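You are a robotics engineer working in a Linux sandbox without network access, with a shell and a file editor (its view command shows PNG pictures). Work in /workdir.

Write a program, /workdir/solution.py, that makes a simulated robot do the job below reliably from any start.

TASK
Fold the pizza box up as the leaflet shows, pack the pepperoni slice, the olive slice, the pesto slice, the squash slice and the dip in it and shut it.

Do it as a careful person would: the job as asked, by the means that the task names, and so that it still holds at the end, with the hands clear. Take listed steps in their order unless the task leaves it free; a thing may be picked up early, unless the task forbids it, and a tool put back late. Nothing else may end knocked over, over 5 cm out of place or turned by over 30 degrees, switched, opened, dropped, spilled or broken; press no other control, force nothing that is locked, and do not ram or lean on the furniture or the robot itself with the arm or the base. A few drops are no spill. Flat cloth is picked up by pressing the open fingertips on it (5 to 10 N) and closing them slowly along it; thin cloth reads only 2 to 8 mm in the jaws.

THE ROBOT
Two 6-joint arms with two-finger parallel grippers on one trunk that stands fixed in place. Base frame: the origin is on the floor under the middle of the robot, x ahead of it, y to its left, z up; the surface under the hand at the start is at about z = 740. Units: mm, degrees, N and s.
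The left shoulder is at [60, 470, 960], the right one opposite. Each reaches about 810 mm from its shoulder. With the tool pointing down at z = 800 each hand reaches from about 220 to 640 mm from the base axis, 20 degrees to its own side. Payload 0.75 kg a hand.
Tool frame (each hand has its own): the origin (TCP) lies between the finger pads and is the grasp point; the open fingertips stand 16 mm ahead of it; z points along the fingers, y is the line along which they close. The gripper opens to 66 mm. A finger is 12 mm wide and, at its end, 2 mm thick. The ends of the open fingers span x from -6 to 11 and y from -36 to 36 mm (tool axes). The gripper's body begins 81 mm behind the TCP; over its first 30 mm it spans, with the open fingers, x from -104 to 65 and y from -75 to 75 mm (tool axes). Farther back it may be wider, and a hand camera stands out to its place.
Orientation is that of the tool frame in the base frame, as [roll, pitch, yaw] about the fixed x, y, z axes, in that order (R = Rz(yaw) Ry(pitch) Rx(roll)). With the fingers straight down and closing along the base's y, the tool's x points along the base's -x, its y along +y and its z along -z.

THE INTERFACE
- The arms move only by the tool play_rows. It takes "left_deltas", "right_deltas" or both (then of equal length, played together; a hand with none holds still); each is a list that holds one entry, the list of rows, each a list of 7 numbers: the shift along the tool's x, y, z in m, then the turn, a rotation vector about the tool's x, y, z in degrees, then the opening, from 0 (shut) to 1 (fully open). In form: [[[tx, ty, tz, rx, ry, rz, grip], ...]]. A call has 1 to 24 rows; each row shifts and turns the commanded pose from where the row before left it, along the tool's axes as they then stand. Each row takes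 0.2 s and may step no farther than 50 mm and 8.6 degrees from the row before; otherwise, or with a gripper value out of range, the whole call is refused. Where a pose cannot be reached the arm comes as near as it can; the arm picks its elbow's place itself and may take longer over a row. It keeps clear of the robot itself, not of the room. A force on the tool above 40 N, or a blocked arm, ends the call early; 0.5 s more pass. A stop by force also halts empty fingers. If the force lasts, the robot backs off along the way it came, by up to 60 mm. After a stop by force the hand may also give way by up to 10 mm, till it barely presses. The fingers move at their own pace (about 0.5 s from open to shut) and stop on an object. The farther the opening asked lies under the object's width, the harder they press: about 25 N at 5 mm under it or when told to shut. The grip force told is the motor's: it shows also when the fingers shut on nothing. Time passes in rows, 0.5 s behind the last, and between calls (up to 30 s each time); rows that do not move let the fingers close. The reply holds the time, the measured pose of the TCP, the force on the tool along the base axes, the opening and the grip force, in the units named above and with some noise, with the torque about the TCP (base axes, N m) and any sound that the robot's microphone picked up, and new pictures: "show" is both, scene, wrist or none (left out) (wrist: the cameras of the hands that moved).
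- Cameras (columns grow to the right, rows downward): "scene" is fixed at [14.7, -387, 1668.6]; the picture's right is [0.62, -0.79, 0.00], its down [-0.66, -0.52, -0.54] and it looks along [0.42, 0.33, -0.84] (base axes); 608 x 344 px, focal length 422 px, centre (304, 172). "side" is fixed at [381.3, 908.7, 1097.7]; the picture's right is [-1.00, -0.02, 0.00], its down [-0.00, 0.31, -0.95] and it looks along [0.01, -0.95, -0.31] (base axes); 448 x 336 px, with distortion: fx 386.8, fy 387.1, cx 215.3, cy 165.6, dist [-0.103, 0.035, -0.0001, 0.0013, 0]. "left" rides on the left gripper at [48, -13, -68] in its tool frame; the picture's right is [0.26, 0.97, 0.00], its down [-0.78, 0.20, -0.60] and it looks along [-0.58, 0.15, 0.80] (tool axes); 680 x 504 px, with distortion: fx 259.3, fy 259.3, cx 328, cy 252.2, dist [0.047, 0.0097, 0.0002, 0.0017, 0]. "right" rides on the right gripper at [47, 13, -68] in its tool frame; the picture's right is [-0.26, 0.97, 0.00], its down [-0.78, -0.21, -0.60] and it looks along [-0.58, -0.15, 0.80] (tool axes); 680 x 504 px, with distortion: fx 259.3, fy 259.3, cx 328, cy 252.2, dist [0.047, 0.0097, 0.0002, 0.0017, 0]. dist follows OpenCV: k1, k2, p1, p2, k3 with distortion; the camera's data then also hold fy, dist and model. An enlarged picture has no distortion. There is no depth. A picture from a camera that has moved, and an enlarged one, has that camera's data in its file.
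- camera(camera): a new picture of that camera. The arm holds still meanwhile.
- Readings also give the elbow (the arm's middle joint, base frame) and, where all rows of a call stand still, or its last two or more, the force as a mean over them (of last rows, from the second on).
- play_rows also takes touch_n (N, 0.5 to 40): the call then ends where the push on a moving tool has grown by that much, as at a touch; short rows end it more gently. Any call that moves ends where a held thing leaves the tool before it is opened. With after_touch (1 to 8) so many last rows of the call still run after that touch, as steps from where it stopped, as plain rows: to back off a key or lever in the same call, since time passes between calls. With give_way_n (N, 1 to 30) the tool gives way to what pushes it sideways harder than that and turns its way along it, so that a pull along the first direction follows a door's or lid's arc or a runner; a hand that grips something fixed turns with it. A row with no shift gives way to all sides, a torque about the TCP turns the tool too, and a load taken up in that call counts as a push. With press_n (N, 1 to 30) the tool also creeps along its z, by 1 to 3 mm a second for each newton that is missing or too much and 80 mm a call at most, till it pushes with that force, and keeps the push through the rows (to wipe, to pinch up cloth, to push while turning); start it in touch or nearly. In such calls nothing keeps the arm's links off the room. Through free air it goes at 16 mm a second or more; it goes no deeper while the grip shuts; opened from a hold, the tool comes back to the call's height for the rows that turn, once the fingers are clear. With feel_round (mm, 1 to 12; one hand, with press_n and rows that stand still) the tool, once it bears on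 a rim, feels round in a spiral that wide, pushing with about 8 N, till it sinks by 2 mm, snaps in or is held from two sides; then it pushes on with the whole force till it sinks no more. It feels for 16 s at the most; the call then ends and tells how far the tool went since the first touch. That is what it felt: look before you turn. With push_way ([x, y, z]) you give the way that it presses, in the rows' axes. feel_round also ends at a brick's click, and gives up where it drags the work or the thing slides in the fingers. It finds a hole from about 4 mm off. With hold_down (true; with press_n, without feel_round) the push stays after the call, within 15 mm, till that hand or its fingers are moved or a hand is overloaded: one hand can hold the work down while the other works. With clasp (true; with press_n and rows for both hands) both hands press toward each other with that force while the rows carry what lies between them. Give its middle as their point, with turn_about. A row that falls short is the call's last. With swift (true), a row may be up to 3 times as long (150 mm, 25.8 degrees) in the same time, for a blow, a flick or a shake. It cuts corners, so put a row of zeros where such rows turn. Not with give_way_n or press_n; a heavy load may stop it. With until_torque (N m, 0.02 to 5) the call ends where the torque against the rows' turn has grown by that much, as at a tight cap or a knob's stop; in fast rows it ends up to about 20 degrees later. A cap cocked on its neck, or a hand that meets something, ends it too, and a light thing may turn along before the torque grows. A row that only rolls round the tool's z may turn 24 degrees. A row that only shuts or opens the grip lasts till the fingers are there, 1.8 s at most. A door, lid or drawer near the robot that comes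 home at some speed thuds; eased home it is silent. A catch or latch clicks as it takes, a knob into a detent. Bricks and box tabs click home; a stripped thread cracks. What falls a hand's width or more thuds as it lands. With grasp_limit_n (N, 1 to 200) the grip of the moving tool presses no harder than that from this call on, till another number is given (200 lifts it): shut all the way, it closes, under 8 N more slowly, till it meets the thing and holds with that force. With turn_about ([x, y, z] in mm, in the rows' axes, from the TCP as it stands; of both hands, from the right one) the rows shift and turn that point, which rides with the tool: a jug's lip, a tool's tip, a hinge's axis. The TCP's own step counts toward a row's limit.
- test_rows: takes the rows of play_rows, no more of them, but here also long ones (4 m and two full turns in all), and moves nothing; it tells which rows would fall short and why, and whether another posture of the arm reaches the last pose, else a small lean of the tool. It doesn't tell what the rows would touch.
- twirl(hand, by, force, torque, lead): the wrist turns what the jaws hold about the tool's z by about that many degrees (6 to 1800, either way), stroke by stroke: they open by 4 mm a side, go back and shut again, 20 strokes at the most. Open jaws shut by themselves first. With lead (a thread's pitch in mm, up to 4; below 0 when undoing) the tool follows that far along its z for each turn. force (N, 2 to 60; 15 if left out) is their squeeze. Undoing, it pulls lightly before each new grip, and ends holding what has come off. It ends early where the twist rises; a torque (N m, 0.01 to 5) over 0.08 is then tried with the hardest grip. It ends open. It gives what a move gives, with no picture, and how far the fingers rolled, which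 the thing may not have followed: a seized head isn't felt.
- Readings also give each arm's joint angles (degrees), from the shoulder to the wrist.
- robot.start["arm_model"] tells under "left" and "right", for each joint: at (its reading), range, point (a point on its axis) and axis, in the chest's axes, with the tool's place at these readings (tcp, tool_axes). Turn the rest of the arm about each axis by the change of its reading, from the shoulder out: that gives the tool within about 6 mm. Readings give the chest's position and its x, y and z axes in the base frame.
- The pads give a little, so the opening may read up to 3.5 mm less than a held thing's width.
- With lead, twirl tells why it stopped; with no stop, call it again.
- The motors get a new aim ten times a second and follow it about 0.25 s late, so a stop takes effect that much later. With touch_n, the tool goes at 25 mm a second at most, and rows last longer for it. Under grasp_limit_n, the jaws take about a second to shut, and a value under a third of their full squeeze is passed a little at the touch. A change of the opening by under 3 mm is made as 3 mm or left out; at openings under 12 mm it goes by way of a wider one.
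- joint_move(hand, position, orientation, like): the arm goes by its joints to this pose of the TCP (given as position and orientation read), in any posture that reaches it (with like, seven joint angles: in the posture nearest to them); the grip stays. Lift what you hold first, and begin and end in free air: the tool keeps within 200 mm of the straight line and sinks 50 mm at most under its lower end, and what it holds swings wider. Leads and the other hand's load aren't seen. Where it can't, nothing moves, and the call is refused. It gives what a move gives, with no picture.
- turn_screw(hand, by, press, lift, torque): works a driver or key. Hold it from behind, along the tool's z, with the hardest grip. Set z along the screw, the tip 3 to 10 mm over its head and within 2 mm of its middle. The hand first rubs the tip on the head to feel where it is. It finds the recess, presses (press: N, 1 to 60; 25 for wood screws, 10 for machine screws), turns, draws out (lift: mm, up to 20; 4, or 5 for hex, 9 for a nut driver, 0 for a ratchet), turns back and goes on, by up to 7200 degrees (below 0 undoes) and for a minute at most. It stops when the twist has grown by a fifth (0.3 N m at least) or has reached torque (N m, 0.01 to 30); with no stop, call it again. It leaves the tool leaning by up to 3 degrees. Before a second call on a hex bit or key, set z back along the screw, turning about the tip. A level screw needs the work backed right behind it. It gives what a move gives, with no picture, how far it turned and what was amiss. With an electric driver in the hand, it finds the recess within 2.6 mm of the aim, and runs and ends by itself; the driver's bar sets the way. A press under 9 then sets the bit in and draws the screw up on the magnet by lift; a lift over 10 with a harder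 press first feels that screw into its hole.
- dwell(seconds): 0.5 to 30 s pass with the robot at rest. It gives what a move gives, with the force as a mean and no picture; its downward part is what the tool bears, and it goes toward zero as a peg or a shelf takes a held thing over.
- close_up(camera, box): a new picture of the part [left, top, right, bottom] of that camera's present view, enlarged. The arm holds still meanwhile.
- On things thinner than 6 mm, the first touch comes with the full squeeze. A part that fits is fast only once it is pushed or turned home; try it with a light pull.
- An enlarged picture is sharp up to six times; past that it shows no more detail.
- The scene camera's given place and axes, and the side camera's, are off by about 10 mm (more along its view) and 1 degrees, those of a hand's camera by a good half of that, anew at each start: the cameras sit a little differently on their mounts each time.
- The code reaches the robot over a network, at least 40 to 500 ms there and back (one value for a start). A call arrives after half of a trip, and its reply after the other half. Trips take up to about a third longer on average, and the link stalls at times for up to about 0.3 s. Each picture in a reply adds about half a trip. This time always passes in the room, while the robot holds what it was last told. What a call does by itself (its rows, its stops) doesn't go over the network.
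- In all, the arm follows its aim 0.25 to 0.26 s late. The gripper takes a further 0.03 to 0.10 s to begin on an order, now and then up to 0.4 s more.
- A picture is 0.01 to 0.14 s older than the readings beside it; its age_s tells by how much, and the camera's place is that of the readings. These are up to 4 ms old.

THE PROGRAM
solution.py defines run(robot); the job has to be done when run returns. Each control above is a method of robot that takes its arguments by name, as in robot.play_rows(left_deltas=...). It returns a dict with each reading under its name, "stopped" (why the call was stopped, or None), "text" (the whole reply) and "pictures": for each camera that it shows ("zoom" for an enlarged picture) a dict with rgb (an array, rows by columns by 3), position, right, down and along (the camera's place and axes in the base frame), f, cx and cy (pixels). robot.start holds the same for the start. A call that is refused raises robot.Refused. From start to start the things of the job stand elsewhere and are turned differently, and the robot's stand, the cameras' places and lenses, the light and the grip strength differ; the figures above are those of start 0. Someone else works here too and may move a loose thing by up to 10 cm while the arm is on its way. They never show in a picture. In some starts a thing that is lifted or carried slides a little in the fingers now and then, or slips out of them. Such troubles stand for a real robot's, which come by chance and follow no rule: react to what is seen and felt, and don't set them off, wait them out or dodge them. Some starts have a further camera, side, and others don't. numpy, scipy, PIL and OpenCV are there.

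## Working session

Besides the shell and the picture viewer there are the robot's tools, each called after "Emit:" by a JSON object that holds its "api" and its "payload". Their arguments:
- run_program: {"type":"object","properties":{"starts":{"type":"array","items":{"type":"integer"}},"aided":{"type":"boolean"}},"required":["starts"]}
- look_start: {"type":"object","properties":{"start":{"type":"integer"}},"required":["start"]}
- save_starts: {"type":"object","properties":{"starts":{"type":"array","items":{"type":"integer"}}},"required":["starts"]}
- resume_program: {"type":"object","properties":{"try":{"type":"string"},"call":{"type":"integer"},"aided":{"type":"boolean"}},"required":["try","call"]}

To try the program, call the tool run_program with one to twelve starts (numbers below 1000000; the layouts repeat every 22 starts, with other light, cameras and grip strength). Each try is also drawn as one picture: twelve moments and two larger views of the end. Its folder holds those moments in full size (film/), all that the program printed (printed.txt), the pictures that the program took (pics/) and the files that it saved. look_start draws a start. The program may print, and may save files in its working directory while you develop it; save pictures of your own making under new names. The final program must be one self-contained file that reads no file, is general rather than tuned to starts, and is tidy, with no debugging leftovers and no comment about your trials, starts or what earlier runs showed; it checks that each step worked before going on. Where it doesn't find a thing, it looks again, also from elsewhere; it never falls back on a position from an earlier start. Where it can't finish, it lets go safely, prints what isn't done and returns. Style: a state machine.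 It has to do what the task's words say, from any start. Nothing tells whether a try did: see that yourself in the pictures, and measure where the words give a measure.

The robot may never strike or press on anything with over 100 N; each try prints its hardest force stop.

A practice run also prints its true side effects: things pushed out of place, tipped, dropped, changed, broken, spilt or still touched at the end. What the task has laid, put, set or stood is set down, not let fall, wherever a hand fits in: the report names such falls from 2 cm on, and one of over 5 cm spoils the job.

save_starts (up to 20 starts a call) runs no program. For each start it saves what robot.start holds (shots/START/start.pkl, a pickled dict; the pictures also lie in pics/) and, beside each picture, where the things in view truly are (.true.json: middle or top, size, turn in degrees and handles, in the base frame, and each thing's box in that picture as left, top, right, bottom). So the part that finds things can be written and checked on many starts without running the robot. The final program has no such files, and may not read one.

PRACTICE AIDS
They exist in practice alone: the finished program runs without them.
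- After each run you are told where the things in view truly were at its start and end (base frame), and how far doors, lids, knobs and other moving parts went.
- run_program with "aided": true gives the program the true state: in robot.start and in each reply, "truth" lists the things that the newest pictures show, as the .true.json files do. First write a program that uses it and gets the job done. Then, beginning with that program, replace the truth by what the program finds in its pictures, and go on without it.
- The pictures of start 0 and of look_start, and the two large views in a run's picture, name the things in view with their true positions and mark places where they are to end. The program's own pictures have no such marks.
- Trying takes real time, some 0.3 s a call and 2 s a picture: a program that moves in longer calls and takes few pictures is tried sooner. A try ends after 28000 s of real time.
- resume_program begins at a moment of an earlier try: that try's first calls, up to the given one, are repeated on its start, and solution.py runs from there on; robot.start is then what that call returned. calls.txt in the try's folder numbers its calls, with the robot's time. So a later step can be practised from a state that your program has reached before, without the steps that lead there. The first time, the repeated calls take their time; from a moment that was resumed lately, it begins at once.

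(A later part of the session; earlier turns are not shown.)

```bash
cd /workdir; cat src/d_arms.py src/e_cal.py
```

```text
# ---------------------------------------------------------------- the arms

STIFFNESS = np.radians([43.0, 265.0, 227.0, 78.0, 37.0, 10.4])  # N m per degree
SAG = np.array([0.0, -0.92, -0.57, 0.0, 0.05, 0.0])  # degrees to aim past a joint's goal for its load
FRICTION = np.array([0.06, 0.7, 0.44, 0.2, 0.25, 0.3])  # degrees by which a moving joint trails
MOVING_JOINTS = [0, 1, 3, 4, 5, 6]
Way = namedtuple("Way", "tip axes jaw load contact")


def way(point, axes, gap=OPEN, finger=0, load=(0, 0, 0), jaw=None):
    """A waypoint: one fingertip (+1, -1; 0 is their middle) is at `point` and pushes with `load`."""
    point = np.array(point, float)
    return Way(point - finger * gap / 2 * axes[:, 1], axes, gap if jaw is None else jaw, np.array(load, float), point)


def between(a, b, share):
    mixed = [x + (y - x) * share for x, y in zip(a, b)]
    mixed[1] = a.axes @ turn(turn_of(a.axes.T @ b.axes) * share)
    return Way(*mixed)


def raised(target, height):
    """The waypoint without load, at this height or its own if that is greater."""
    return way([*target.tip[:2], max(target.tip[2], height)], target.axes, target.jaw)


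def read_frame(reply, hand):
    axes = Rotation.from_euler("xyz", reply[hand + "_orientation"], degrees=True).as_matrix()
    return Frame(axes, reply[hand + "_position"])


class Arm:
    """One arm, with the offsets of its joints, and aims that allow for their friction and give."""

    def __init__(self, name, start):
        self.name, self.side = name, -1.0 if name == "left" else 1.0
        model = start["arm_model"][name]
        self.shoulder = np.array(start["chest position"]) + model["point"][1]
        self.limits = np.array(model["range"])[MOVING_JOINTS].T + [[1], [-1]]
        self.offsets, self.sense, self.lever = np.zeros(6), np.zeros(6), np.ones(6)
        self.lag = np.stack([SAG, FRICTION], 1)
        self.doubt = [np.diag([0.2**2, (0.4 * friction)**2]) for friction in FRICTION]
        self.mount = read_frame(start, name).inverse @ Picture(start["pictures"][name]).frame
        self.read(start)
        self.command = read_frame(start, name)
        self.wanted = self.joints
        self.goal = way(self.tip(), self.tcp.axes, self.gap)

    def read(self, reply):
        told = np.array(reply[self.name + "_joint angles"])[MOVING_JOINTS]
        self.joints = joints_for(self.shoulder, self.side, read_frame(reply, self.name), told)
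        self.gap, self.squeeze = reply[self.name + "_gripper_width"], reply[self.name + "_grip_force"]

    def chain(self, joints):
        return chain(self.shoulder, self.side, joints)

    @property
    def tcp(self):
        return self.chain(self.joints + self.offsets)[0]

    def tip(self, finger=0):
        return self.tcp(TCP_TO_TIP + [0, finger * self.gap / 2, 0])

    def solve(self, target):
        tcp = Frame(target.axes, target.tip - target.axes @ TCP_TO_TIP)
        return np.clip(joints_for(self.shoulder, self.side, tcp, self.wanted + self.offsets) - self.offsets, *self.limits)

    def way_at(self, joints, jaw):
        tcp = self.chain(joints + self.offsets)[0]
        return way(tcp(TCP_TO_TIP), tcp.axes, jaw)

    def aim(self, target):
        """The pose to command so that the hand gets to this waypoint."""
        joints = self.solve(target)
        _, points, ways = self.chain(joints + self.offsets)
        torque, before = ((np.cross(w.contact - points, w.load) * ways).sum(1) / 1000 for w in (target, self.goal))
        moving = np.abs(joints - self.wanted).max() > 0.02
        self.sense = np.clip(self.sense + (joints - self.wanted if moving else (torque - before) / STIFFNESS) / 0.25, -1, 1)
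        self.wanted, self.goal = joints, target
        self.lever[1] = norm((points[3] - self.shoulder)[:2]) / 400
        lag = self.lever * (self.lag[:, 0] + self.lag[:, 1] * self.sense)
        return self.chain(np.clip(joints + lag + torque / STIFFNESS, *self.limits))[0]

    def learn(self):
        """Refine each joint's sag and friction from where the arm came to rest in free air."""
        error = self.wanted - self.joints
        for k in np.flatnonzero(np.abs(self.sense) == 1):
            effect, doubt = self.lever[k] * np.array([1, self.sense[k]]), self.doubt[k] + np.diag([0.1**2, 0])
            gain = doubt @ effect / (effect @ doubt @ effect + 0.1**2)
            self.lag[k] += gain * np.clip(error[k], -1, 1)
            self.doubt[k] = doubt - np.outer(gain, effect @ doubt)
        self.sense = np.where(np.abs(error) > 0.06, np.sign(error), self.sense)

    @property
    def miss(self):
        return norm(self.tip() - self.goal.tip)

    def row(self, pose, jaw):
        step = self.command.inverse @ pose
        self.command = pose
        return [float(x) for x in (*step.origin / 1000, *turn_of(step.axes), np.clip(jaw / OPEN, 0, 1))]


class Rig:
    """Both arms and the cameras."""

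    def __init__(self, robot):
        self.robot = robot
        self.left, self.right = Arm("left", robot.start), Arm("right", robot.start)
        self.arms = {"left": self.left, "right": self.right}

    def take(self, reply):
        for arm in self.arms.values():
            arm.read(reply)
        return reply

    def move(self, paths, step=25.0, swing=6.0, rest=0, by_joints=False, **options):
        """Move arms through lists of waypoints (`paths` maps arm to list), the lists in step with each other."""
        poses = {arm: [(arm.command, arm.goal.jaw)] for arm in paths}
        for k in range(max(map(len, paths.values()))):
            legs = {arm: (arm.goal, path[min(k, len(path) - 1)], arm.wanted) for arm, path in paths.items()}
            count = max(max(norm(b.tip - a.tip) / step, norm(turn_of(a.axes.T @ b.axes)) / swing, norm(b.load - a.load) / 5,
                            np.abs(arm.solve(b) - joints).max() / 8 * by_joints, 1) for arm, (a, b, joints) in legs.items())
            count = int(np.ceil(count - 1e-6))
            for arm, (a, b, joints) in legs.items():
                end = arm.solve(b)
                for share in np.arange(1, count + 1) / count:
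                    target = between(a, b, share)
                    if by_joints and share < 1:
                        target = arm.way_at(joints + (end - joints) * share, target.jaw)
                    poses[arm].append((arm.aim(target), target.jaw))
        return self.play(poses, rest, options)

    def play(self, poses, rest, options):
        rows = {arm: [] for arm in poses}
        for k in range(1, len(next(iter(poses.values())))):
            steps = {arm: path[k - 1][0].inverse @ path[k][0] for arm, path in poses.items()}
            count = int(max(max(norm(s.origin) / 48, norm(turn_of(s.axes)) / 8.4) for s in steps.values())) + 1
            for arm, s in steps.items():
                for share in np.arange(1, count + 1) / count:
                    pose = poses[arm][k - 1][0] @ Frame(turn(turn_of(s.axes) * share), s.origin * share)
                    rows[arm].append(arm.row(pose, poses[arm][k][1]))
        for path in rows.values():
            path += [[0.0] * 6 + path[-1][6:]] * rest
        for k in range(0, len(next(iter(rows.values()))), 24):
            deltas = {arm.name + "_deltas": [path[k:k + 24]] for arm, path in rows.items()}
            reply = self.take(self.robot.play_rows(**deltas, **options))
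            if reply["stopped"] or "out of reach" in reply["text"]:
                raise Trouble(f"a move was cut short: {reply['stopped'] or 'out of reach'}")
        return reply

    def jump(self, arm, target):
        """Go to a waypoint in free air by a move that also sets the commanded pose anew."""
        arm.wanted, arm.sense = arm.solve(target), np.zeros(6)
        arm.command = arm.aim(target)
        angles = Rotation.from_matrix(arm.command.axes).as_euler("xyz", degrees=True)
        self.take(self.robot.joint_move(hand=arm.name, position=arm.command.origin.tolist(), orientation=angles.tolist(),
                                        like=np.insert(arm.wanted, 2, 0).tolist()))

    def travel(self, targets, height=100.0):
        """Take hands (`targets` maps arm to waypoint) up to a clear height, across and down."""
        paths = {}
        for arm, target in targets.items():
            top = TABLE_Z + height
            paths[arm] = [raised(arm.goal, top), raised(target, top), target]
        self.move(paths, step=40, swing=8, rest=1, by_joints=True)
        self.check(*targets)

    def check(self, *arms):
        for arm in arms:
            if arm.miss > 25:
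                raise Trouble(f"the {arm.name} hand did not get to its place")
            arm.learn()

    def settle(self, arm, within=1.0):
        for _ in range(3):
            if arm.miss > within:
                self.move({arm: [arm.goal]}, rest=1)
                self.check(arm)

    def look(self, arm):
        picture = Picture(self.robot.camera(camera=arm.name)["pictures"][arm.name], arm.tcp @ arm.mount)
        picture.block_fingers(arm.mount, arm.gap)
        return picture


# ------------------------------------------------------------- calibration

# Left-hand views of the blank: x, y, height, facing, tilted toward, tilt.  The right hand's are mirrored.
SURVEY = ((290, 40, 290, 0, 0, 0), (330, 130, 110, -45, 150, 15), (420, 230, 130, -100, -30, 15),
          (320, 250, 140, -70, 60, 25), (480, 130, 100, -125, -50, 20), (400, 30, 120, 60, -80, 25))
PARKED = (330, 330, 200, -20, 0, 0)


def station(arm, x, y, height, facing, toward, tilt):
    mirror = -arm.side
    return way([x, mirror * y, TABLE_Z + height], hand_axes(mirror * facing, mirror * toward, tilt))


class Survey:
    """Views of the flat blank, which give the joints' offsets, the cameras' mounts and the blank's place."""

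    def __init__(self, arms, place):
        self.arms, self.views, self.rough, self.place = arms, [], place, place
        self.given = {arm: arm.mount for arm in arms}
        self.mounts = {arm: (np.zeros(6), np.diag(1 / np.square([0.5] * 3 + [5.0] * 3))) for arm in arms}
        self.x = np.zeros(3 + 12 * len(arms))

    def add(self, arm, joints, picture):
        self.views.append([arm, joints, picture, None])
        self.mounts[arm] = fit_mount([p for a, _, p, _ in self.views if a is arm], self.given[arm])
        self.match(self.views[-1], 4.0)
        self.solve()

    def match(self, view, doubt):
        arm, joints, picture, _ = view
        picture.frame = arm.chain(joints + arm.offsets)[0] @ arm.mount
        starts = [(self.place, guess) for guess in np.vstack([np.zeros(3), np.eye(3) * doubt, -np.eye(3) * doubt])]
        fit = best_fit(fit_box(picture, place, {}, (4, 15), reaches=(30, 20, 12, 8, 4, 3, 3), guess=guess)
                       for place, guess in starts + [(search_blank(picture), ())])
        view[3] = None
        if fit and len(fit.agree) > max(40, len(fit.expected) / 2):
            noise = np.linalg.inv(fit.information)[:6, :6] + np.diag(np.square([0.12] * 3 + [0.6] * 3))
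            view[3] = fit.seen.inverse @ picture.frame, np.linalg.cholesky(np.linalg.inv(noise)).T

    def unpack(self, x):
        own = {arm: x[3 + 12 * k:15 + 12 * k] for k, arm in enumerate(self.arms)}
        return own, corrected(self.rough, [0, 0, *x[:3], 0])

    def misfits(self, x):
        """How far each view lies from the model, in units of its own noise."""
        own, place = self.unpack(x)
        rows = []
        for arm, joints, _, (in_box, weight) in (view for view in self.views if view[3]):
            camera = arm.chain(joints + own[arm][:6])[0] @ corrected(self.given[arm], own[arm][6:])
            found = place @ in_box
            rows.append(weight @ np.concatenate([turn_of(camera.axes @ found.axes.T), camera.origin - found.origin]))
        return np.reshape(rows, (-1, 6))

    def solve(self):
        def residual(x, trust):
            terms = [x[:3] / [3, 20, 20], (self.misfits(x) * trust[:, None]).ravel()]
            for arm, y in self.unpack(x)[0].items():
                terms += [y[:6] / 2.5, np.linalg.cholesky(self.mounts[arm][1]).T @ (y[6:] - self.mounts[arm][0])]
            return np.concatenate(terms)

        for tolerance in (30, 6, 2, 2):
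            trust = 1 / np.sqrt(1 + np.mean(self.misfits(self.x)**2, 1) / tolerance**2)
            self.x = least_squares(residual, self.x, args=(trust,), method="lm", max_nfev=80).x
        own, self.place = self.unpack(self.x)
        for arm, y in own.items():
            arm.offsets, arm.mount = y[:6], corrected(self.given[arm], y[6:])
            arm.goal = arm.way_at(arm.wanted, arm.goal.jaw)

    def finish(self):
        """Match all views anew; returns how many of each arm's views agree with the result."""
        for view in self.views:
            self.match(view, 1.0)
        self.solve()
        good = np.mean(self.misfits(self.x)**2, 1) < 6
        owners = [view[0] for view in self.views if view[3]]
        return {arm: sum(ok for ok, owner in zip(good, owners) if owner is arm) for arm in self.arms}
```

```bash
cd /workdir; cat src/f_fold.py
```

```text
# ----------------------------------------------------------------- folding

OUTER, INNER_FINGER = 1, -1
HOLD_N, PINCH_N = 18.0, 18.0
CREASE_STIFFNESS = 2.0  # N mm per degree, of a crease as long as the box


class Stance:
    """How a hand stands to a crease: x points out along the flat flap, y along the crease, z up."""

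    def __init__(self, box, point, outward, facing, pitch=0.0):
        self.frame = box @ Frame(rot_z(outward), [*point, 0])
        facing = wrap(facing - outward)
        self.axes, self.outer = hand_axes(facing, facing + 180, pitch), -np.sign(facing)
        self.corner = 5 * abs(sin(pitch))

    def at(self, finger, x, z, roll=0.0, gap=OPEN, load=(0, 0, 0), y=0.0, jaw=None):
        """A waypoint for the outer or inner fingertip; a positive roll leans the hand outward."""
        return way(self.frame([x, y, z + self.corner]), self.frame.axes @ rot_y(roll) @ self.axes, gap,
                   finger * self.outer, self.frame.axes @ load, jaw)

    def tip(self, arm, finger):
        return self.frame.inverse(arm.tip(finger * self.outer)) - [0, 0, self.corner]


def away(arm):
    """The facing that turns a hand's bulky side away from the other hand."""
    return -90.0 * arm.side


def pinch_up(rig, arm, stance, width, angle, squeeze):
    """Lift a flat flap by its edge, against the other fingertip pressed down behind the crease.

    The outer fingertip starts on the table; the hand rolls its weight onto the inner one while it closes.
    """
    table, down, span = -CARD / 2, np.array([0, 0, -1.0]), min(OPEN, width + 15.7)
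    rig.travel({arm: stance.at(OUTER, width + 5, 15, 4, span)}, 0)
    rig.settle(arm)
    path = [stance.at(OUTER, width + out, table, 3.5, span, force * down)
            for out, force in ((3.5, 0), (3.5, 4), (0, 4), (0, PINCH_N))]
    for k in range(1, 8):
        roll, jaw = 3.5 - 0.55 * k, span - 2.4 * k
        gap = max(jaw, span - 8)
        path.append(stance.at(OUTER, width - 1, max(table, CARD / 2 - gap * sin(roll)), roll, gap, PINCH_N * down, jaw=jaw))
    rig.move({arm: path}, step=6, rest=1, grasp_limit_n=10)
    NOTE("scan", arm, stance)
    back, gap = arm.gap - width, arm.gap
    if arm.squeeze > 3:
        path = []
        for fold in np.arange(4.0, angle + 1, 4.0):
            x, z = back + width * cos(fold), width * sin(fold)
            roll = -np.degrees(np.arctan2(z, x))
            path.append(stance.at(INNER_FINGER, -back, CARD / 2, roll, np.hypot(x, z), (8 + squeeze) * down, jaw=gap - 12))
        rig.move({arm: path}, grasp_limit_n=squeeze)
        NOTE("pinch%d" % squeeze, arm, stance)
    rig.move({arm: [stance.at(INNER_FINGER, -back, CARD / 2, roll, gap, jaw=arm.goal.jaw),
                    stance.at(INNER_FINGER, -back, 4, roll), stance.at(INNER_FINGER, -back, 35, roll / 2)]}, step=15, swing=8)


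def pinch_force(attempt, raised_by):
    """A flat edge slips from a light squeeze and pops out of a hard one; a raised edge takes a firm one."""
    return 12 if raised_by > 2.5 else (7, 10, 5, 12)[attempt % 4]


def push_arc(stance, width, roll, fold, loaded=True):
    """The waypoint at which the outer finger holds a flap at this angle."""
    face, radius = 82.0 - roll, width - 16
    along, normal = np.array([cos(fold), 0, sin(fold)]), np.array([-sin(fold), 0, cos(fold)])
    if fold < face:
        under = min((width * sin(fold) + CARD / 2) / sin(face), 4 + 12 * fold / face)
        tip, radius = width * along - under * np.array([cos(face), 0, sin(face)]), width
    else:
        tip = radius * along - CARD / 2 * normal
    load = CREASE_STIFFNESS * (0.4 * fold + 8) / radius * normal - 3 * max(0, 1 - fold / face) * along
    return stance.at(OUTER, tip[0], tip[2], roll, load=load * loaded)


def push_over(rig, arm, stance, width, roll, start, deepest, linger=0):
    """Get a fingertip under a raised flap and fold it over; returns how far it went."""
    first = push_arc(stance, width, roll, start, loaded=False)
    x, _, z = stance.frame.inverse(first.contact) - [0, 0, stance.corner]
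    on_table = np.array([0, 0, -3.0 * (z < 1)])
    outside = max(x, width * cos(start) - (width * sin(start) - z) * sin(roll)) + 10
    rig.move({arm: [stance.at(OUTER, outside, z + 30, roll)]}, step=30, swing=8)
    path = [stance.at(OUTER, outside, z, roll, load=on_table), stance.at(OUTER, x + 2, z, roll, load=on_table)]
    path += [push_arc(stance, width, roll, fold) for fold in np.linspace(start, deepest, int((deepest - start) / 8) + 2)]
    rig.move({arm: path}, step=8, rest=1)
    if linger:
        rig.take(rig.robot.dwell(seconds=linger))
    x, _, z = stance.tip(arm, OUTER)
    reached = np.degrees(np.arctan2(z, x)) + np.degrees(CARD / 2 / np.hypot(x, z))
    NOTE("over %.0f" % reached, arm, stance)
    path = [push_arc(stance, width, roll, fold, fold > 100) for fold in np.linspace(deepest, 80, 5)[1:]]
    rig.move({arm: path + [stance.at(OUTER, 20, width, roll), stance.at(OUTER, 25, width + 20, roll)]})
    return reached


def ear_point(end, fold, radius, off):
    """A point beside an ear, and the ear's outer normal; `end` is the sign of y toward which it sticks out."""
    along, normal = np.array([-sin(fold), end * cos(fold), 0]), np.array([cos(fold), end * sin(fold), 0])
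    return radius * along + off * normal, normal


def start_ear(rig, arm, stance, end, start):
    """Push an ear round with the outer fingertip, low down so that its wall stays upright."""
    def at(fold, clear=0.0, z=8.0):
        (x, y, _), normal = ear_point(end, fold, 42, clear + 1 + 5 * sin(fold))
        return stance.at(OUTER, x, z, 12, load=-normal * (clear == 0) * (0.4 * fold + 8) / 42, y=y)

    path = [at(start, 10, 65), at(start, 10)] + [at(fold) for fold in np.linspace(start, 115, 9)[1:]]
    for k in range(0, len(path), 2):
        rig.move({arm: path[k:k + 2]}, step=12)
        NOTE("ear1", arm, stance)
    rig.move({arm: [at(80, 1), at(50, 8), at(45, 8, 65)]}, step=20)


def wrap_ear(rig, arm, stance, end, start, final_gap, linger):
    """Sweep the inner finger round a half-folded ear, then squeeze the ear against its wall."""
    radius, height = 38.0, 22.0

    def at(fold, clear=0.0, z=height):
        (x, y, _), normal = ear_point(end, fold, radius, clear + np.interp(fold, [100, 165], [11, 1]))
        gap = np.clip(8 - x, 30 if fold < 100 else 16, OPEN)
        return stance.at(INNER_FINGER, x, z, 0, gap, -normal * (clear == 0) * (0.4 * fold + 8) / radius, y)

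    path = [at(start, 10, 70), at(start, 10)] + [at(fold) for fold in np.linspace(start, 150, 7)[1:]]
    for k in range(0, len(path), 2):
        rig.move({arm: path[k:k + 2]}, step=12)
        NOTE("ear2", arm, stance)
    rig.move({arm: [stance.at(OUTER, CARD / 2, height, 0, final_gap, y=-end * radius)]}, step=12, rest=int(linger * 5),
             grasp_limit_n=12)
    NOTE("ear", arm, stance)
    rig.move({arm: [at(135), at(110, 0.1), at(85, 2), at(75, 4), at(75, 4, 70)]}, step=15)


def raise_front(rig, arm, stance):
    """Wedge the outer finger under the inner wall's raised edge and stand the front wall up."""
    roll, table = 35, -CARD / 2
    rig.move({arm: [stance.at(OUTER, 118, 25, roll)]}, step=30, swing=8)
    path = [stance.at(OUTER, 118, table, roll, load=(0, 0, -3)), stance.at(OUTER, 100, table, roll, load=(0, 0, -3)),
            stance.at(OUTER, 85, 2, roll, load=(-1, 0, 0)), stance.at(OUTER, 50, 6, roll, load=(-1, 0, 1))]
    for fold in np.arange(20, 93, 12):
        normal = np.array([-sin(fold), 0, cos(fold)])
        path.append(stance.at(OUTER, 38 * cos(fold) + 1, 38 * sin(fold), np.interp(fold, [20, 92], [roll, 15]),
                              load=CREASE_STIFFNESS * (0.4 * fold + 8) / 38 * normal))
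    for k in range(0, len(path), 2):
        rig.move({arm: path[k:k + 2]}, step=8)
        NOTE("front", arm, stance)
    rig.move({arm: [stance.at(OUTER, 25, 30, 25), stance.at(OUTER, 50, 30, 30), stance.at(OUTER, 85, 70, 20),
                    stance.at(OUTER, 90, 115, 20)]})


def brace_wall(rig, arm, stance, force):
    """Press one fingertip on the floor and draw a side wall upright with the other."""
    roll, load = -6.5, (0, 0, -force)
    rig.travel({arm: stance.at(INNER_FINGER, -47, 62, roll)}, 85)
    rig.move({arm: [stance.at(INNER_FINGER, -49, 25, roll), stance.at(INNER_FINGER, -54, 5, roll),
                    stance.at(INNER_FINGER, -54, CARD / 2, roll), stance.at(INNER_FINGER, -54, CARD / 2, roll, load=load)]}, step=15)
    rig.move({arm: [stance.at(INNER_FINGER, -54, CARD / 2, roll, 55, load, jaw=46)]}, rest=4, grasp_limit_n=5)
    NOTE("brace", arm, stance)


def unbrace_wall(rig, arm, stance):
    rig.move({arm: [stance.at(INNER_FINGER, -54, CARD / 2, -6.5, 55), stance.at(INNER_FINGER, -54, 4, -6.5),
                    stance.at(INNER_FINGER, -49, 20, -3), stance.at(INNER_FINGER, -47, 70, 0)]})


def crease_moment(fold):
    """What a crease as long as the box takes at this angle when it is first folded, in N mm."""
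    return np.interp(fold, [0, 15, 40, 90], [0, 150, 150, 90])


def roll_inner_wall(rig, arm, stance, start):
    """Push the inner wall over the top and down with the inner finger, and squeeze it against the front wall."""
    def at(front, top, inner, radius, roll):
        angles = np.cumsum([front, top, inner])
        normal = np.array([-sin(angles[2]), 0, cos(angles[2])])
        x, _, z = [50.5, 5.8, radius] @ np.stack([cos(angles), 0 * angles, sin(angles)], 1) - normal
        x += 2 * np.clip((200 - angles[2]) / 40, 0, 1)
        gap = np.clip((8 - x) / cos(roll), 14, OPEN) if inner > 25 else OPEN
        moment = crease_moment(inner) if inner > 25 else 20 if top < 10 else crease_moment(top) * radius / (radius + 5)
        return stance.at(INNER_FINGER, x, z, roll, gap, normal * moment / radius)

    stages = ((90, 8, 10, 16, 20), (92, 20, 18, 16, 20), (92, 40, 20, 16, 20), (92, 60, 20, 17, 20),
              (92, 80, 22, 18, 20), (91, 98, 24, 19, 18),
              (90, 98, 35, 20, 15), (90, 98, 48, 21, 12), (90, 95, 60, 22, 8), (90, 92, 75, 23, 4))
    outside = 50.5 * cos(start[0]) + 57 * cos(sum(start)) + 16
    path = [stance.at(INNER_FINGER, outside, z, 20) for z in (110, 66)] + [at(*stage) for stage in stages]
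    for target in path:
        rig.move({arm: [target]}, step=10)
    NOTE("wrap", arm, stance)
    rig.move({arm: [double_wall(stance, 0)]}, rest=8, grasp_limit_n=20)
    NOTE("home", arm, stance)


def double_wall(stance, jaw, roll=0.0):
    """The waypoint at which the fingers lie either side of the doubled front wall."""
    return stance.at(0, -2.9, 26, roll, max(jaw, 7), jaw=jaw)


def square_wall(rig, arm, stance):
    """Push a side wall upright, so that it settles as steeply as its crease allows."""
    rig.travel({arm: stance.at(OUTER, 24, 62, 0, 60)}, 80)
    rig.move({arm: [stance.at(OUTER, 22, 30, 0, 60), stance.at(OUTER, -1.5, 30, 0, 60, (-1.5, 0, 0))]}, step=15)
    NOTE("square", arm, stance)
    rig.move({arm: [stance.at(OUTER, 18, 30, 0, 60), stance.at(OUTER, 18, 70, 0, 60)]}, step=10)
```

```bash
cd /workdir; cat src/h_job.py
```

```text
# ------------------------------------------------------------------ the job

BLANK_STATION = Frame(origin=[405, 70, FLOOR_Z])
BOX_STATION = Frame(origin=[395, -60, FLOOR_Z])
DOUBLE_WALL = ("front wall", "wall top", "inner wall")
Flap = namedtuple("Flap", "point outward width facing pitch roll hold rest deepest station")
FLAPS = {
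    "far side": Flap((91.3, 60), 0, 50.3, -90, (0, -18), 15, (-12, -55), 85, 141, (402, 70)),
    "near side": Flap((-91.3, 68), 180, 50.3, -90, (0, -8), 15, (12, -55), 85, 141, (422, 70)),
    "far wing": Flap((86.2, 285), 0, 44.1, -90, (0, -12), 15, (-15, 168), 87, 170, (398, -65)),
    "near wing": Flap((-86.2, 290), 180, 44.1, -90, (0, -4), 15, (-5, 168), 87, 170, (412, -65)),
    "lid flap": Flap((0, 329.5), 90, 43.0, 0, (0, 0), 25, (0, 168), 68, 140, (398, -65)),
}


class Job:
    """The steps of the job, with what is known of the box."""

    def __init__(self, robot):
        self.rig = Rig(robot)
        self.left, self.right = self.rig.left, self.rig.right
        scene = Picture(robot.start["pictures"]["scene"])
        self.place, self.angles = search_blank(scene), {}
        self.spring = 14.0

    # -- seeing

    def see(self, arm, guesses):
        """Update the box from a picture; `guesses` maps creases to the angles they may have.

        Returns the box's frame as this hand has to take it.
        """
        picture = self.rig.look(arm)
        loose = [name for name, panel in PANELS.items() if panel.parent in guesses]
        hinges = {**{name: 1.5 for name in self.angles}, **{name: 5.0 for name in loose}, **{name: 12.0 for name in guesses}}
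        options = [{**self.angles, **dict(zip(guesses, angles))} for angles in product(*guesses.values())]
        fit = best_fit(fit_box(picture, self.place, angles, (0.3, 1.5), (3, 8), hinges, (24, 14, 8, 4, 3, 3))
                       for angles in options)
        SEEN(self, arm, picture, fit)
        if not fit or len(fit.agree) < max(20, 0.35 * len(fit.expected)):
            raise Trouble("the box is not where it was")
        self.place, self.angles = fit.place, fit.angles
        return fit.seen

    # -- holding and moving the box

    def press_pose(self, arm, box, spot, height=0.0, load=(0, 0, 0)):
        facing, tilt = away(arm), 30.0 if arm is self.right else 20.0
        return way(box([*spot, CARD / 2 + 5 * sin(tilt) + height]), box.axes @ hand_axes(facing, -facing, tilt), load=load)

    def hold(self, arm, spot, force=HOLD_N):
        self.rig.travel({arm: self.press_pose(arm, self.place, spot, 60)})
        self.rig.move({arm: [self.press_pose(arm, self.place, spot, 6), self.press_pose(arm, self.place, spot),
                             self.press_pose(arm, self.place, spot, load=-force * UP)]}, step=15)
        NOTE("hold", arm)

    def let_go(self, arm):
        self.rig.move({arm: [raised(arm.goal, 0), raised(arm.goal, TABLE_Z + 70)]})

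    def back_off(self, arm):
        self.let_go(arm)
        self.rig.move({arm: [way(arm.goal.tip + [0, -90 * arm.side, 30], arm.goal.axes)]}, step=40)

    def park(self, arm):
        if norm(arm.goal.tip - station(arm, *PARKED).tip) > 10:
            self.rig.travel({arm: station(arm, *PARKED)})

    def drag(self, arm, spot, goal):
        def there():
            return norm((goal.origin - self.place.origin) / [7, 15, 99]) < 1 and abs(goal.yaw - self.place.yaw) < 3

        for attempt in range(5):
            if attempt == 0 and there():
                return True
            self.park(self.right if arm is self.left else self.left)
            self.rig.travel({arm: self.press_pose(arm, self.place, spot, 110)})
            self.see(arm, {})
            if there():
                return True
            shift = goal([*spot, 0]) - self.place([*spot, 0])
            self.hold(arm, spot, 10)
            load = 4.2 * shift / max(norm(shift), 10) - 10 * UP
            self.rig.move({arm: [self.press_pose(arm, self.place, spot, load=load), self.press_pose(arm, goal, spot, load=load)]},
                          step=10, swing=3, rest=1)
            axes = rot_z(self.place.yaw + wrap(Frame(arm.tcp.axes[:, [1, 0, 2]]).yaw - self.place.yaw, 180))
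            self.place = Frame(axes, [*(arm.tip() - axes @ [*spot, 0])[:2], FLOOR_Z])
            self.rig.move({arm: [way(arm.tip() + UP * height, arm.goal.axes) for height in (0, 30)]})
        return False

    # -- steps

    def survey(self):
        rig, survey = self.rig, Survey([self.left, self.right], self.place)
        rig.jump(self.right, station(self.right, *PARKED))
        rig.jump(self.left, station(self.left, *SURVEY[0]))
        for arm in (self.left, self.right):
            for view in SURVEY:
                rig.travel({arm: station(arm, *view)})
                survey.add(arm, arm.joints, rig.look(arm))
            self.park(arm)
        good = survey.finish()
        self.place = survey.place
        LOG(list(good.values()), self.left.offsets, self.right.offsets)
        return min(good.values()) >= 4

    def place_blank(self):
        return self.drag(self.left, (0, 60), BLANK_STATION)

    def fold_flap(self, name):
        rig, arm, flap = self.rig, self.left, FLAPS[name]

        def look(pitch, *angles):
            def stance(box):
                return Stance(box, flap.point, flap.outward, flap.facing, pitch)

            rig.travel({arm: stance(self.place).at(0, flap.width - 40, 80)}, 80)
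            return stance(self.see(arm, {name: angles}))

        if not self.drag(self.left, (0, 40), Frame(origin=[*flap.station, FLOOR_Z])):
            return False
        for attempt in range(7):
            near = look(flap.pitch[0], self.angles.get(name, 0) + 3)
            if self.angles[name] > 7:
                break
            pinch_up(rig, arm, near, flap.width, 36, pinch_force(attempt, self.angles[name]))
        else:
            return False
        rig.travel({arm: Stance(self.place, flap.point, flap.outward, flap.facing, flap.pitch[1]).at(0, flap.width - 40, 80)}, 80)
        self.hold(self.right, flap.hold)
        near = look(flap.pitch[1], self.angles[name])
        for _ in range(3):
            start = self.angles[name]
            reached = push_over(rig, arm, near, flap.width, flap.roll, start, min(flap.deepest, flap.rest / 0.6 + self.spring), 8)
            near = look(flap.pitch[1], 0.6 * (reached - self.spring), start)
            if self.angles[name] > flap.rest - 5:
                break
        self.back_off(self.right)
        return self.angles[name] > flap.rest - 5

    def fold_ear(self, name):
        rig, side, end = self.rig, 1 if "far" in name else -1, 1 if "back" in name else -1
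        arm, other = (self.left, self.right) if end > 0 else (self.right, self.left)

        def stance(box, height):
            u = 91.3 + height * cos(self.angles[PANELS[name].parent])
            return Stance(box, (side * u, end * 92.8), 90 - 90 * side, away(arm), 15 + 10 * (side > 0))

        def look(*angles):
            rig.travel({arm: stance(self.place, 0).at(0, -25, 95)}, 80)
            return self.see(arm, {name: angles, PANELS[name].parent: [self.angles[PANELS[name].parent]]})

        if not other.goal.load.any():
            rig.travel({arm: stance(self.place, 0).at(0, -25, 95)}, 80)
            self.hold(other, (0, -end * 45))
        seen = look(self.angles.get(name, 0))
        if self.angles[name] < 35:
            start_ear(rig, arm, stance(seen, 8), end * side, self.angles[name])
            seen = look(55, self.angles[name])
        if self.angles[name] >= 35:
            wrap_ear(rig, arm, stance(seen, 22), end * side, self.angles[name], 15, 1)
            look(85, self.angles[name])
        return self.angles[name] > 78

    def front_stance(self, guesses):
        arm = self.right
        self.rig.travel({arm: Stance(self.place, (0, -95.7), -90, 0).at(0, 70, 125)}, 80)
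        return Stance(self.see(arm, guesses), (0, -95.7), -90, 0)

    def raise_front_wall(self):
        rig, arm = self.rig, self.right
        near = self.front_stance({})
        for attempt in range(7):
            raised_by = self.angles.get("inner wall", 0) + self.angles.get("wall top", 0)
            if raised_by > 7:
                break
            pinch_up(rig, arm, Stance(near.frame, (53.4, 0), 0, 90, -18), 51.9, 42, pinch_force(attempt, raised_by))
            near = self.front_stance({"inner wall": [7], "wall top": [2]})
        else:
            return False
        raise_front(rig, arm, near)
        self.front_stance({"front wall": [45, 0], "inner wall": [8], "wall top": [3]})
        return self.angles["front wall"] > 30

    def tuck_inner_wall(self):
        rig, left, right = self.rig, self.left, self.right
        square_wall(rig, right, Stance(self.place, (91.3, -50), 0, -90, 25))
        rig.travel({right: Stance(self.place, (0, -95.7), -90, 0).at(0, 70, 125)}, 80)
        self.let_go(left)
        rig.travel({left: Stance(self.place, (-91.3, 40), 180, 90, 15).at(0, -25, 95)}, 80)
        side = Stance(self.see(left, {}), (-91.3, 40), 180, 90, 15)
        brace_wall(rig, left, side, 22)
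        front = Stance(self.front_stance({"near side": [91]}).frame, (0, 12), 0, 90)
        roll_inner_wall(rig, right, front, [self.angles[name] for name in DOUBLE_WALL])
        unbrace_wall(rig, left, side)
        self.angles.update({"front wall": 90, "wall top": 72, "inner wall": 108, "far side": 89, "near side": 91})
        self.press_tabs_home(front)
        rig.move({right: [double_wall(front, 30), raised(double_wall(front, 30), TABLE_Z + 80)]})
        self.park(right)
        self.see(left, {"front wall": [90, 50], "wall top": [90, 45], "inner wall": [90, 60]})
        if self.angles["front wall"] < 80:
            return False
        self.angles.update(dict.fromkeys(DOUBLE_WALL + ("far side", "near side", "far front ear", "near front ear"), 90))
        return True

    def press_tabs_home(self, front):
        """Press on the squeezed wall's top and ease the squeeze, till the tabs click into their slots."""
        rig, left, right = self.rig, self.left, self.right

        def top(box, v, z, force=0.0):
            return way(box([-68, v, z]), box.axes @ hand_axes(-90, -5, 30), 4, load=-force * UP, jaw=3)

        clear = self.place([-40, 90, 100])
        rig.move({left: [way(clear, left.goal.axes), way(clear, top(self.place, 0, 0).axes)]}, swing=8, by_joints=True)
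        rig.move({left: [top(self.place, -10, 100)]}, rest=1)
        rig.check(left)
        box = self.see(left, {})
        for v in (-91, -93, -88):
            rig.move({left: [top(box, v, 85), top(box, v, 63)]}, rest=1)
            rig.settle(left)
            heard = rig.move({left: [top(box, v, 54.5), top(box, v, 54.5, 27)]}, step=4, rest=2)["text"]
            NOTE("press", left)
            for jaw, roll in ((0, -7), (10, -7), (10, 0)):
                heard += rig.move({right: [double_wall(front, jaw, roll)]}, swing=3, rest=3)["text"]
                NOTE("eased", right, front)
            rig.move({left: [top(box, v, 54.5), top(box, v, 70)]}, step=10)
            if "click" in heard:
                break
            rig.move({right: [double_wall(front, 0)]}, rest=6, grasp_limit_n=25)
        rig.move({left: [top(box, -10, 100)]})

    def swap(self):
        self.back_off(self.right)
        return True


STATES = {
    "survey": (Job.survey,),
    "near side": (Job.fold_flap, "near side"),
    "far side": (Job.fold_flap, "far side"),
    "far back ear": (Job.fold_ear, "far back ear"),
    "near back ear": (Job.fold_ear, "near back ear"),
    "swap": (Job.swap,),
    "far front ear": (Job.fold_ear, "far front ear"),
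    "near front ear": (Job.fold_ear, "near front ear"),
    "front wall": (Job.raise_front_wall,),
    "inner wall": (Job.tuck_inner_wall,),
    "near wing": (Job.fold_flap, "near wing"),
    "far wing": (Job.fold_flap, "far wing"),
    "lid flap": (Job.fold_flap, "lid flap"),
}
```

```bash
cd /workdir; cat dev/build.py; cat dev/lg.sh; cat dev/off.py; ls dev runs | head -120
```

```text
# usage: build.py [run[:start]/call] [from=state] [until=state] [tries=n] [extra=file]
import sys,glob,os,base64
o=dict(a.split('=') for a in sys.argv[1:] if '=' in a); ck=''
for a in sys.argv[1:]:
    if '=' not in a:
        r,c=a.split('/'); r,*st=r.split(':'); f=glob.glob(f'/workdir/runs/{int(r):03d}_*'+(f'start{st[0]}' if st else '')+f'/ck{int(c):03d}.pkl')[0]; ck=base64.b64encode(open(f,'rb').read()).decode(); print(f)
s=''.join(open(f'/workdir/src/{n}').read() for n in sorted(os.listdir('/workdir/src')) if n.endswith('.py') and n[0]<'z')
s+=open('/workdir/dev/x_dev.py').read()+f"\nCKPT={ck!r}; FROM={o.get('from')!r}; UNTIL={o.get('until')!r}; TRIES={o.get('tries',2)}\n"
if 'extra' in o: s+=open('/workdir/dev/'+o['extra']).read()
compile(s,'s','exec'); open('/workdir/solution.py','w').write(s)
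#!/bin/bash
# lg.sh [run-dir-glob] [keep-regex of angle names] : compact log
d=${1:-$(ls -d /workdir/runs/* | tail -1)}; [ -d "$d" ] || d=$(ls -d /workdir/runs/$1* | tail -1)
python3 - "$d" "${2:-}" <<'P'
import sys,re
keep=sys.argv[2].split(',') if sys.argv[2] else None
for l in open(sys.argv[1]+'/log.txt'):
    l=l.rstrip()
    if '] lag' in l: continue
    if keep and ' END ' not in l: l=re.sub(r'\b(\w+)=-?[\d.]+ ?',lambda m:m.group(0) if m.group(1) in keep+['t'] else '',l)
    print(re.sub(r' +',' ',l).replace('[ ','[').replace(' ]',']')[:240])
P
import pickle,sys,glob,json,time
from PIL import Image
import os
exec(''.join(open(f'/workdir/src/{n}').read() for n in sorted(os.listdir('/workdir/src')) if n.endswith('.py') and n[0]<'z'))
np.set_printoptions(precision=1,suppress=True,linewidth=200)
def rundir(n,st=None): return glob.glob(f'/workdir/runs/{int(n):03d}_*'+(f'start{st}' if st is not None else ''))[0]
def picdata(f):
    d=json.load(open(f[:-4]+'.json')); d['rgb']=np.array(Image.open(f).convert('RGB')); return d
def start_of(n): return pickle.load(open(f'/workdir/shots/{n}/start.pkl','rb'))
def overlay(p,frame,angles={},col=(0,255,0),img=None):
    img=np.ascontiguousarray(p.rgb.clip(0,255).astype(np.uint8)) if img is None else img
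    pts=p.frame.inverse(frame(rim_points(angles)))
    for (x,y),z in zip(p.project(pts),pts[:,2]):
        if z>15 and abs(x)<2000 and abs(y)<2000: cv2.circle(img,(int(round(x)),int(round(y))),1,col,-1)
    return img
def sheet(ims,cols,w,fn='/tmp/m.png'):
    ims=[cv2.resize(im,(w,int(im.shape[0]*w/im.shape[1])),interpolation=cv2.INTER_AREA) for im in ims]
    h=max(i.shape[0] for i in ims); rows=(len(ims)+cols-1)//cols; W=np.zeros((rows*h,cols*w,3),np.uint8)
    for k,i in enumerate(ims): W[k//cols*h:k//cols*h+i.shape[0],k%cols*w:k%cols*w+w]=i
    Image.fromarray(W).save(fn)
dev:
an2.py
an3.py
an4.py
an5.py
an6.py
build.py
e1.py
e2.py
e3.py
e4.py
e5.py
e6.py
e7.py
ex.py
fing.py
kin.py
lg.sh
lib0.py
mock.py
mock_x.py
mont.py
mot.py
off.py
rect.py
t2.py
t3.py
t4.py
t5.py
t_cal.py
t_search.py
top.py
vis0.py
x1.py
x2.py
x_cal.py
x_dev.py
x_raw.py

runs:
003_start0
004_start0
005_start6
005_start8
006_start8
007_start8
008_start8
009_start8
010_start8
011_start8
012_start8
013_start8
014_start8
015_start8
016_start8
017_start14
017_start3
017_start8
018_start8
019_start8
020_start8
021_start8
022_start8
023_start8
024_start8
025_start8
026_start8
027_start8
028_start8
029_start8
030_start8
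031_start8
032_start8
033_start8
034_start8
035_start8
036_start8
037_start8
038_start8
039_start8
040_start8
```

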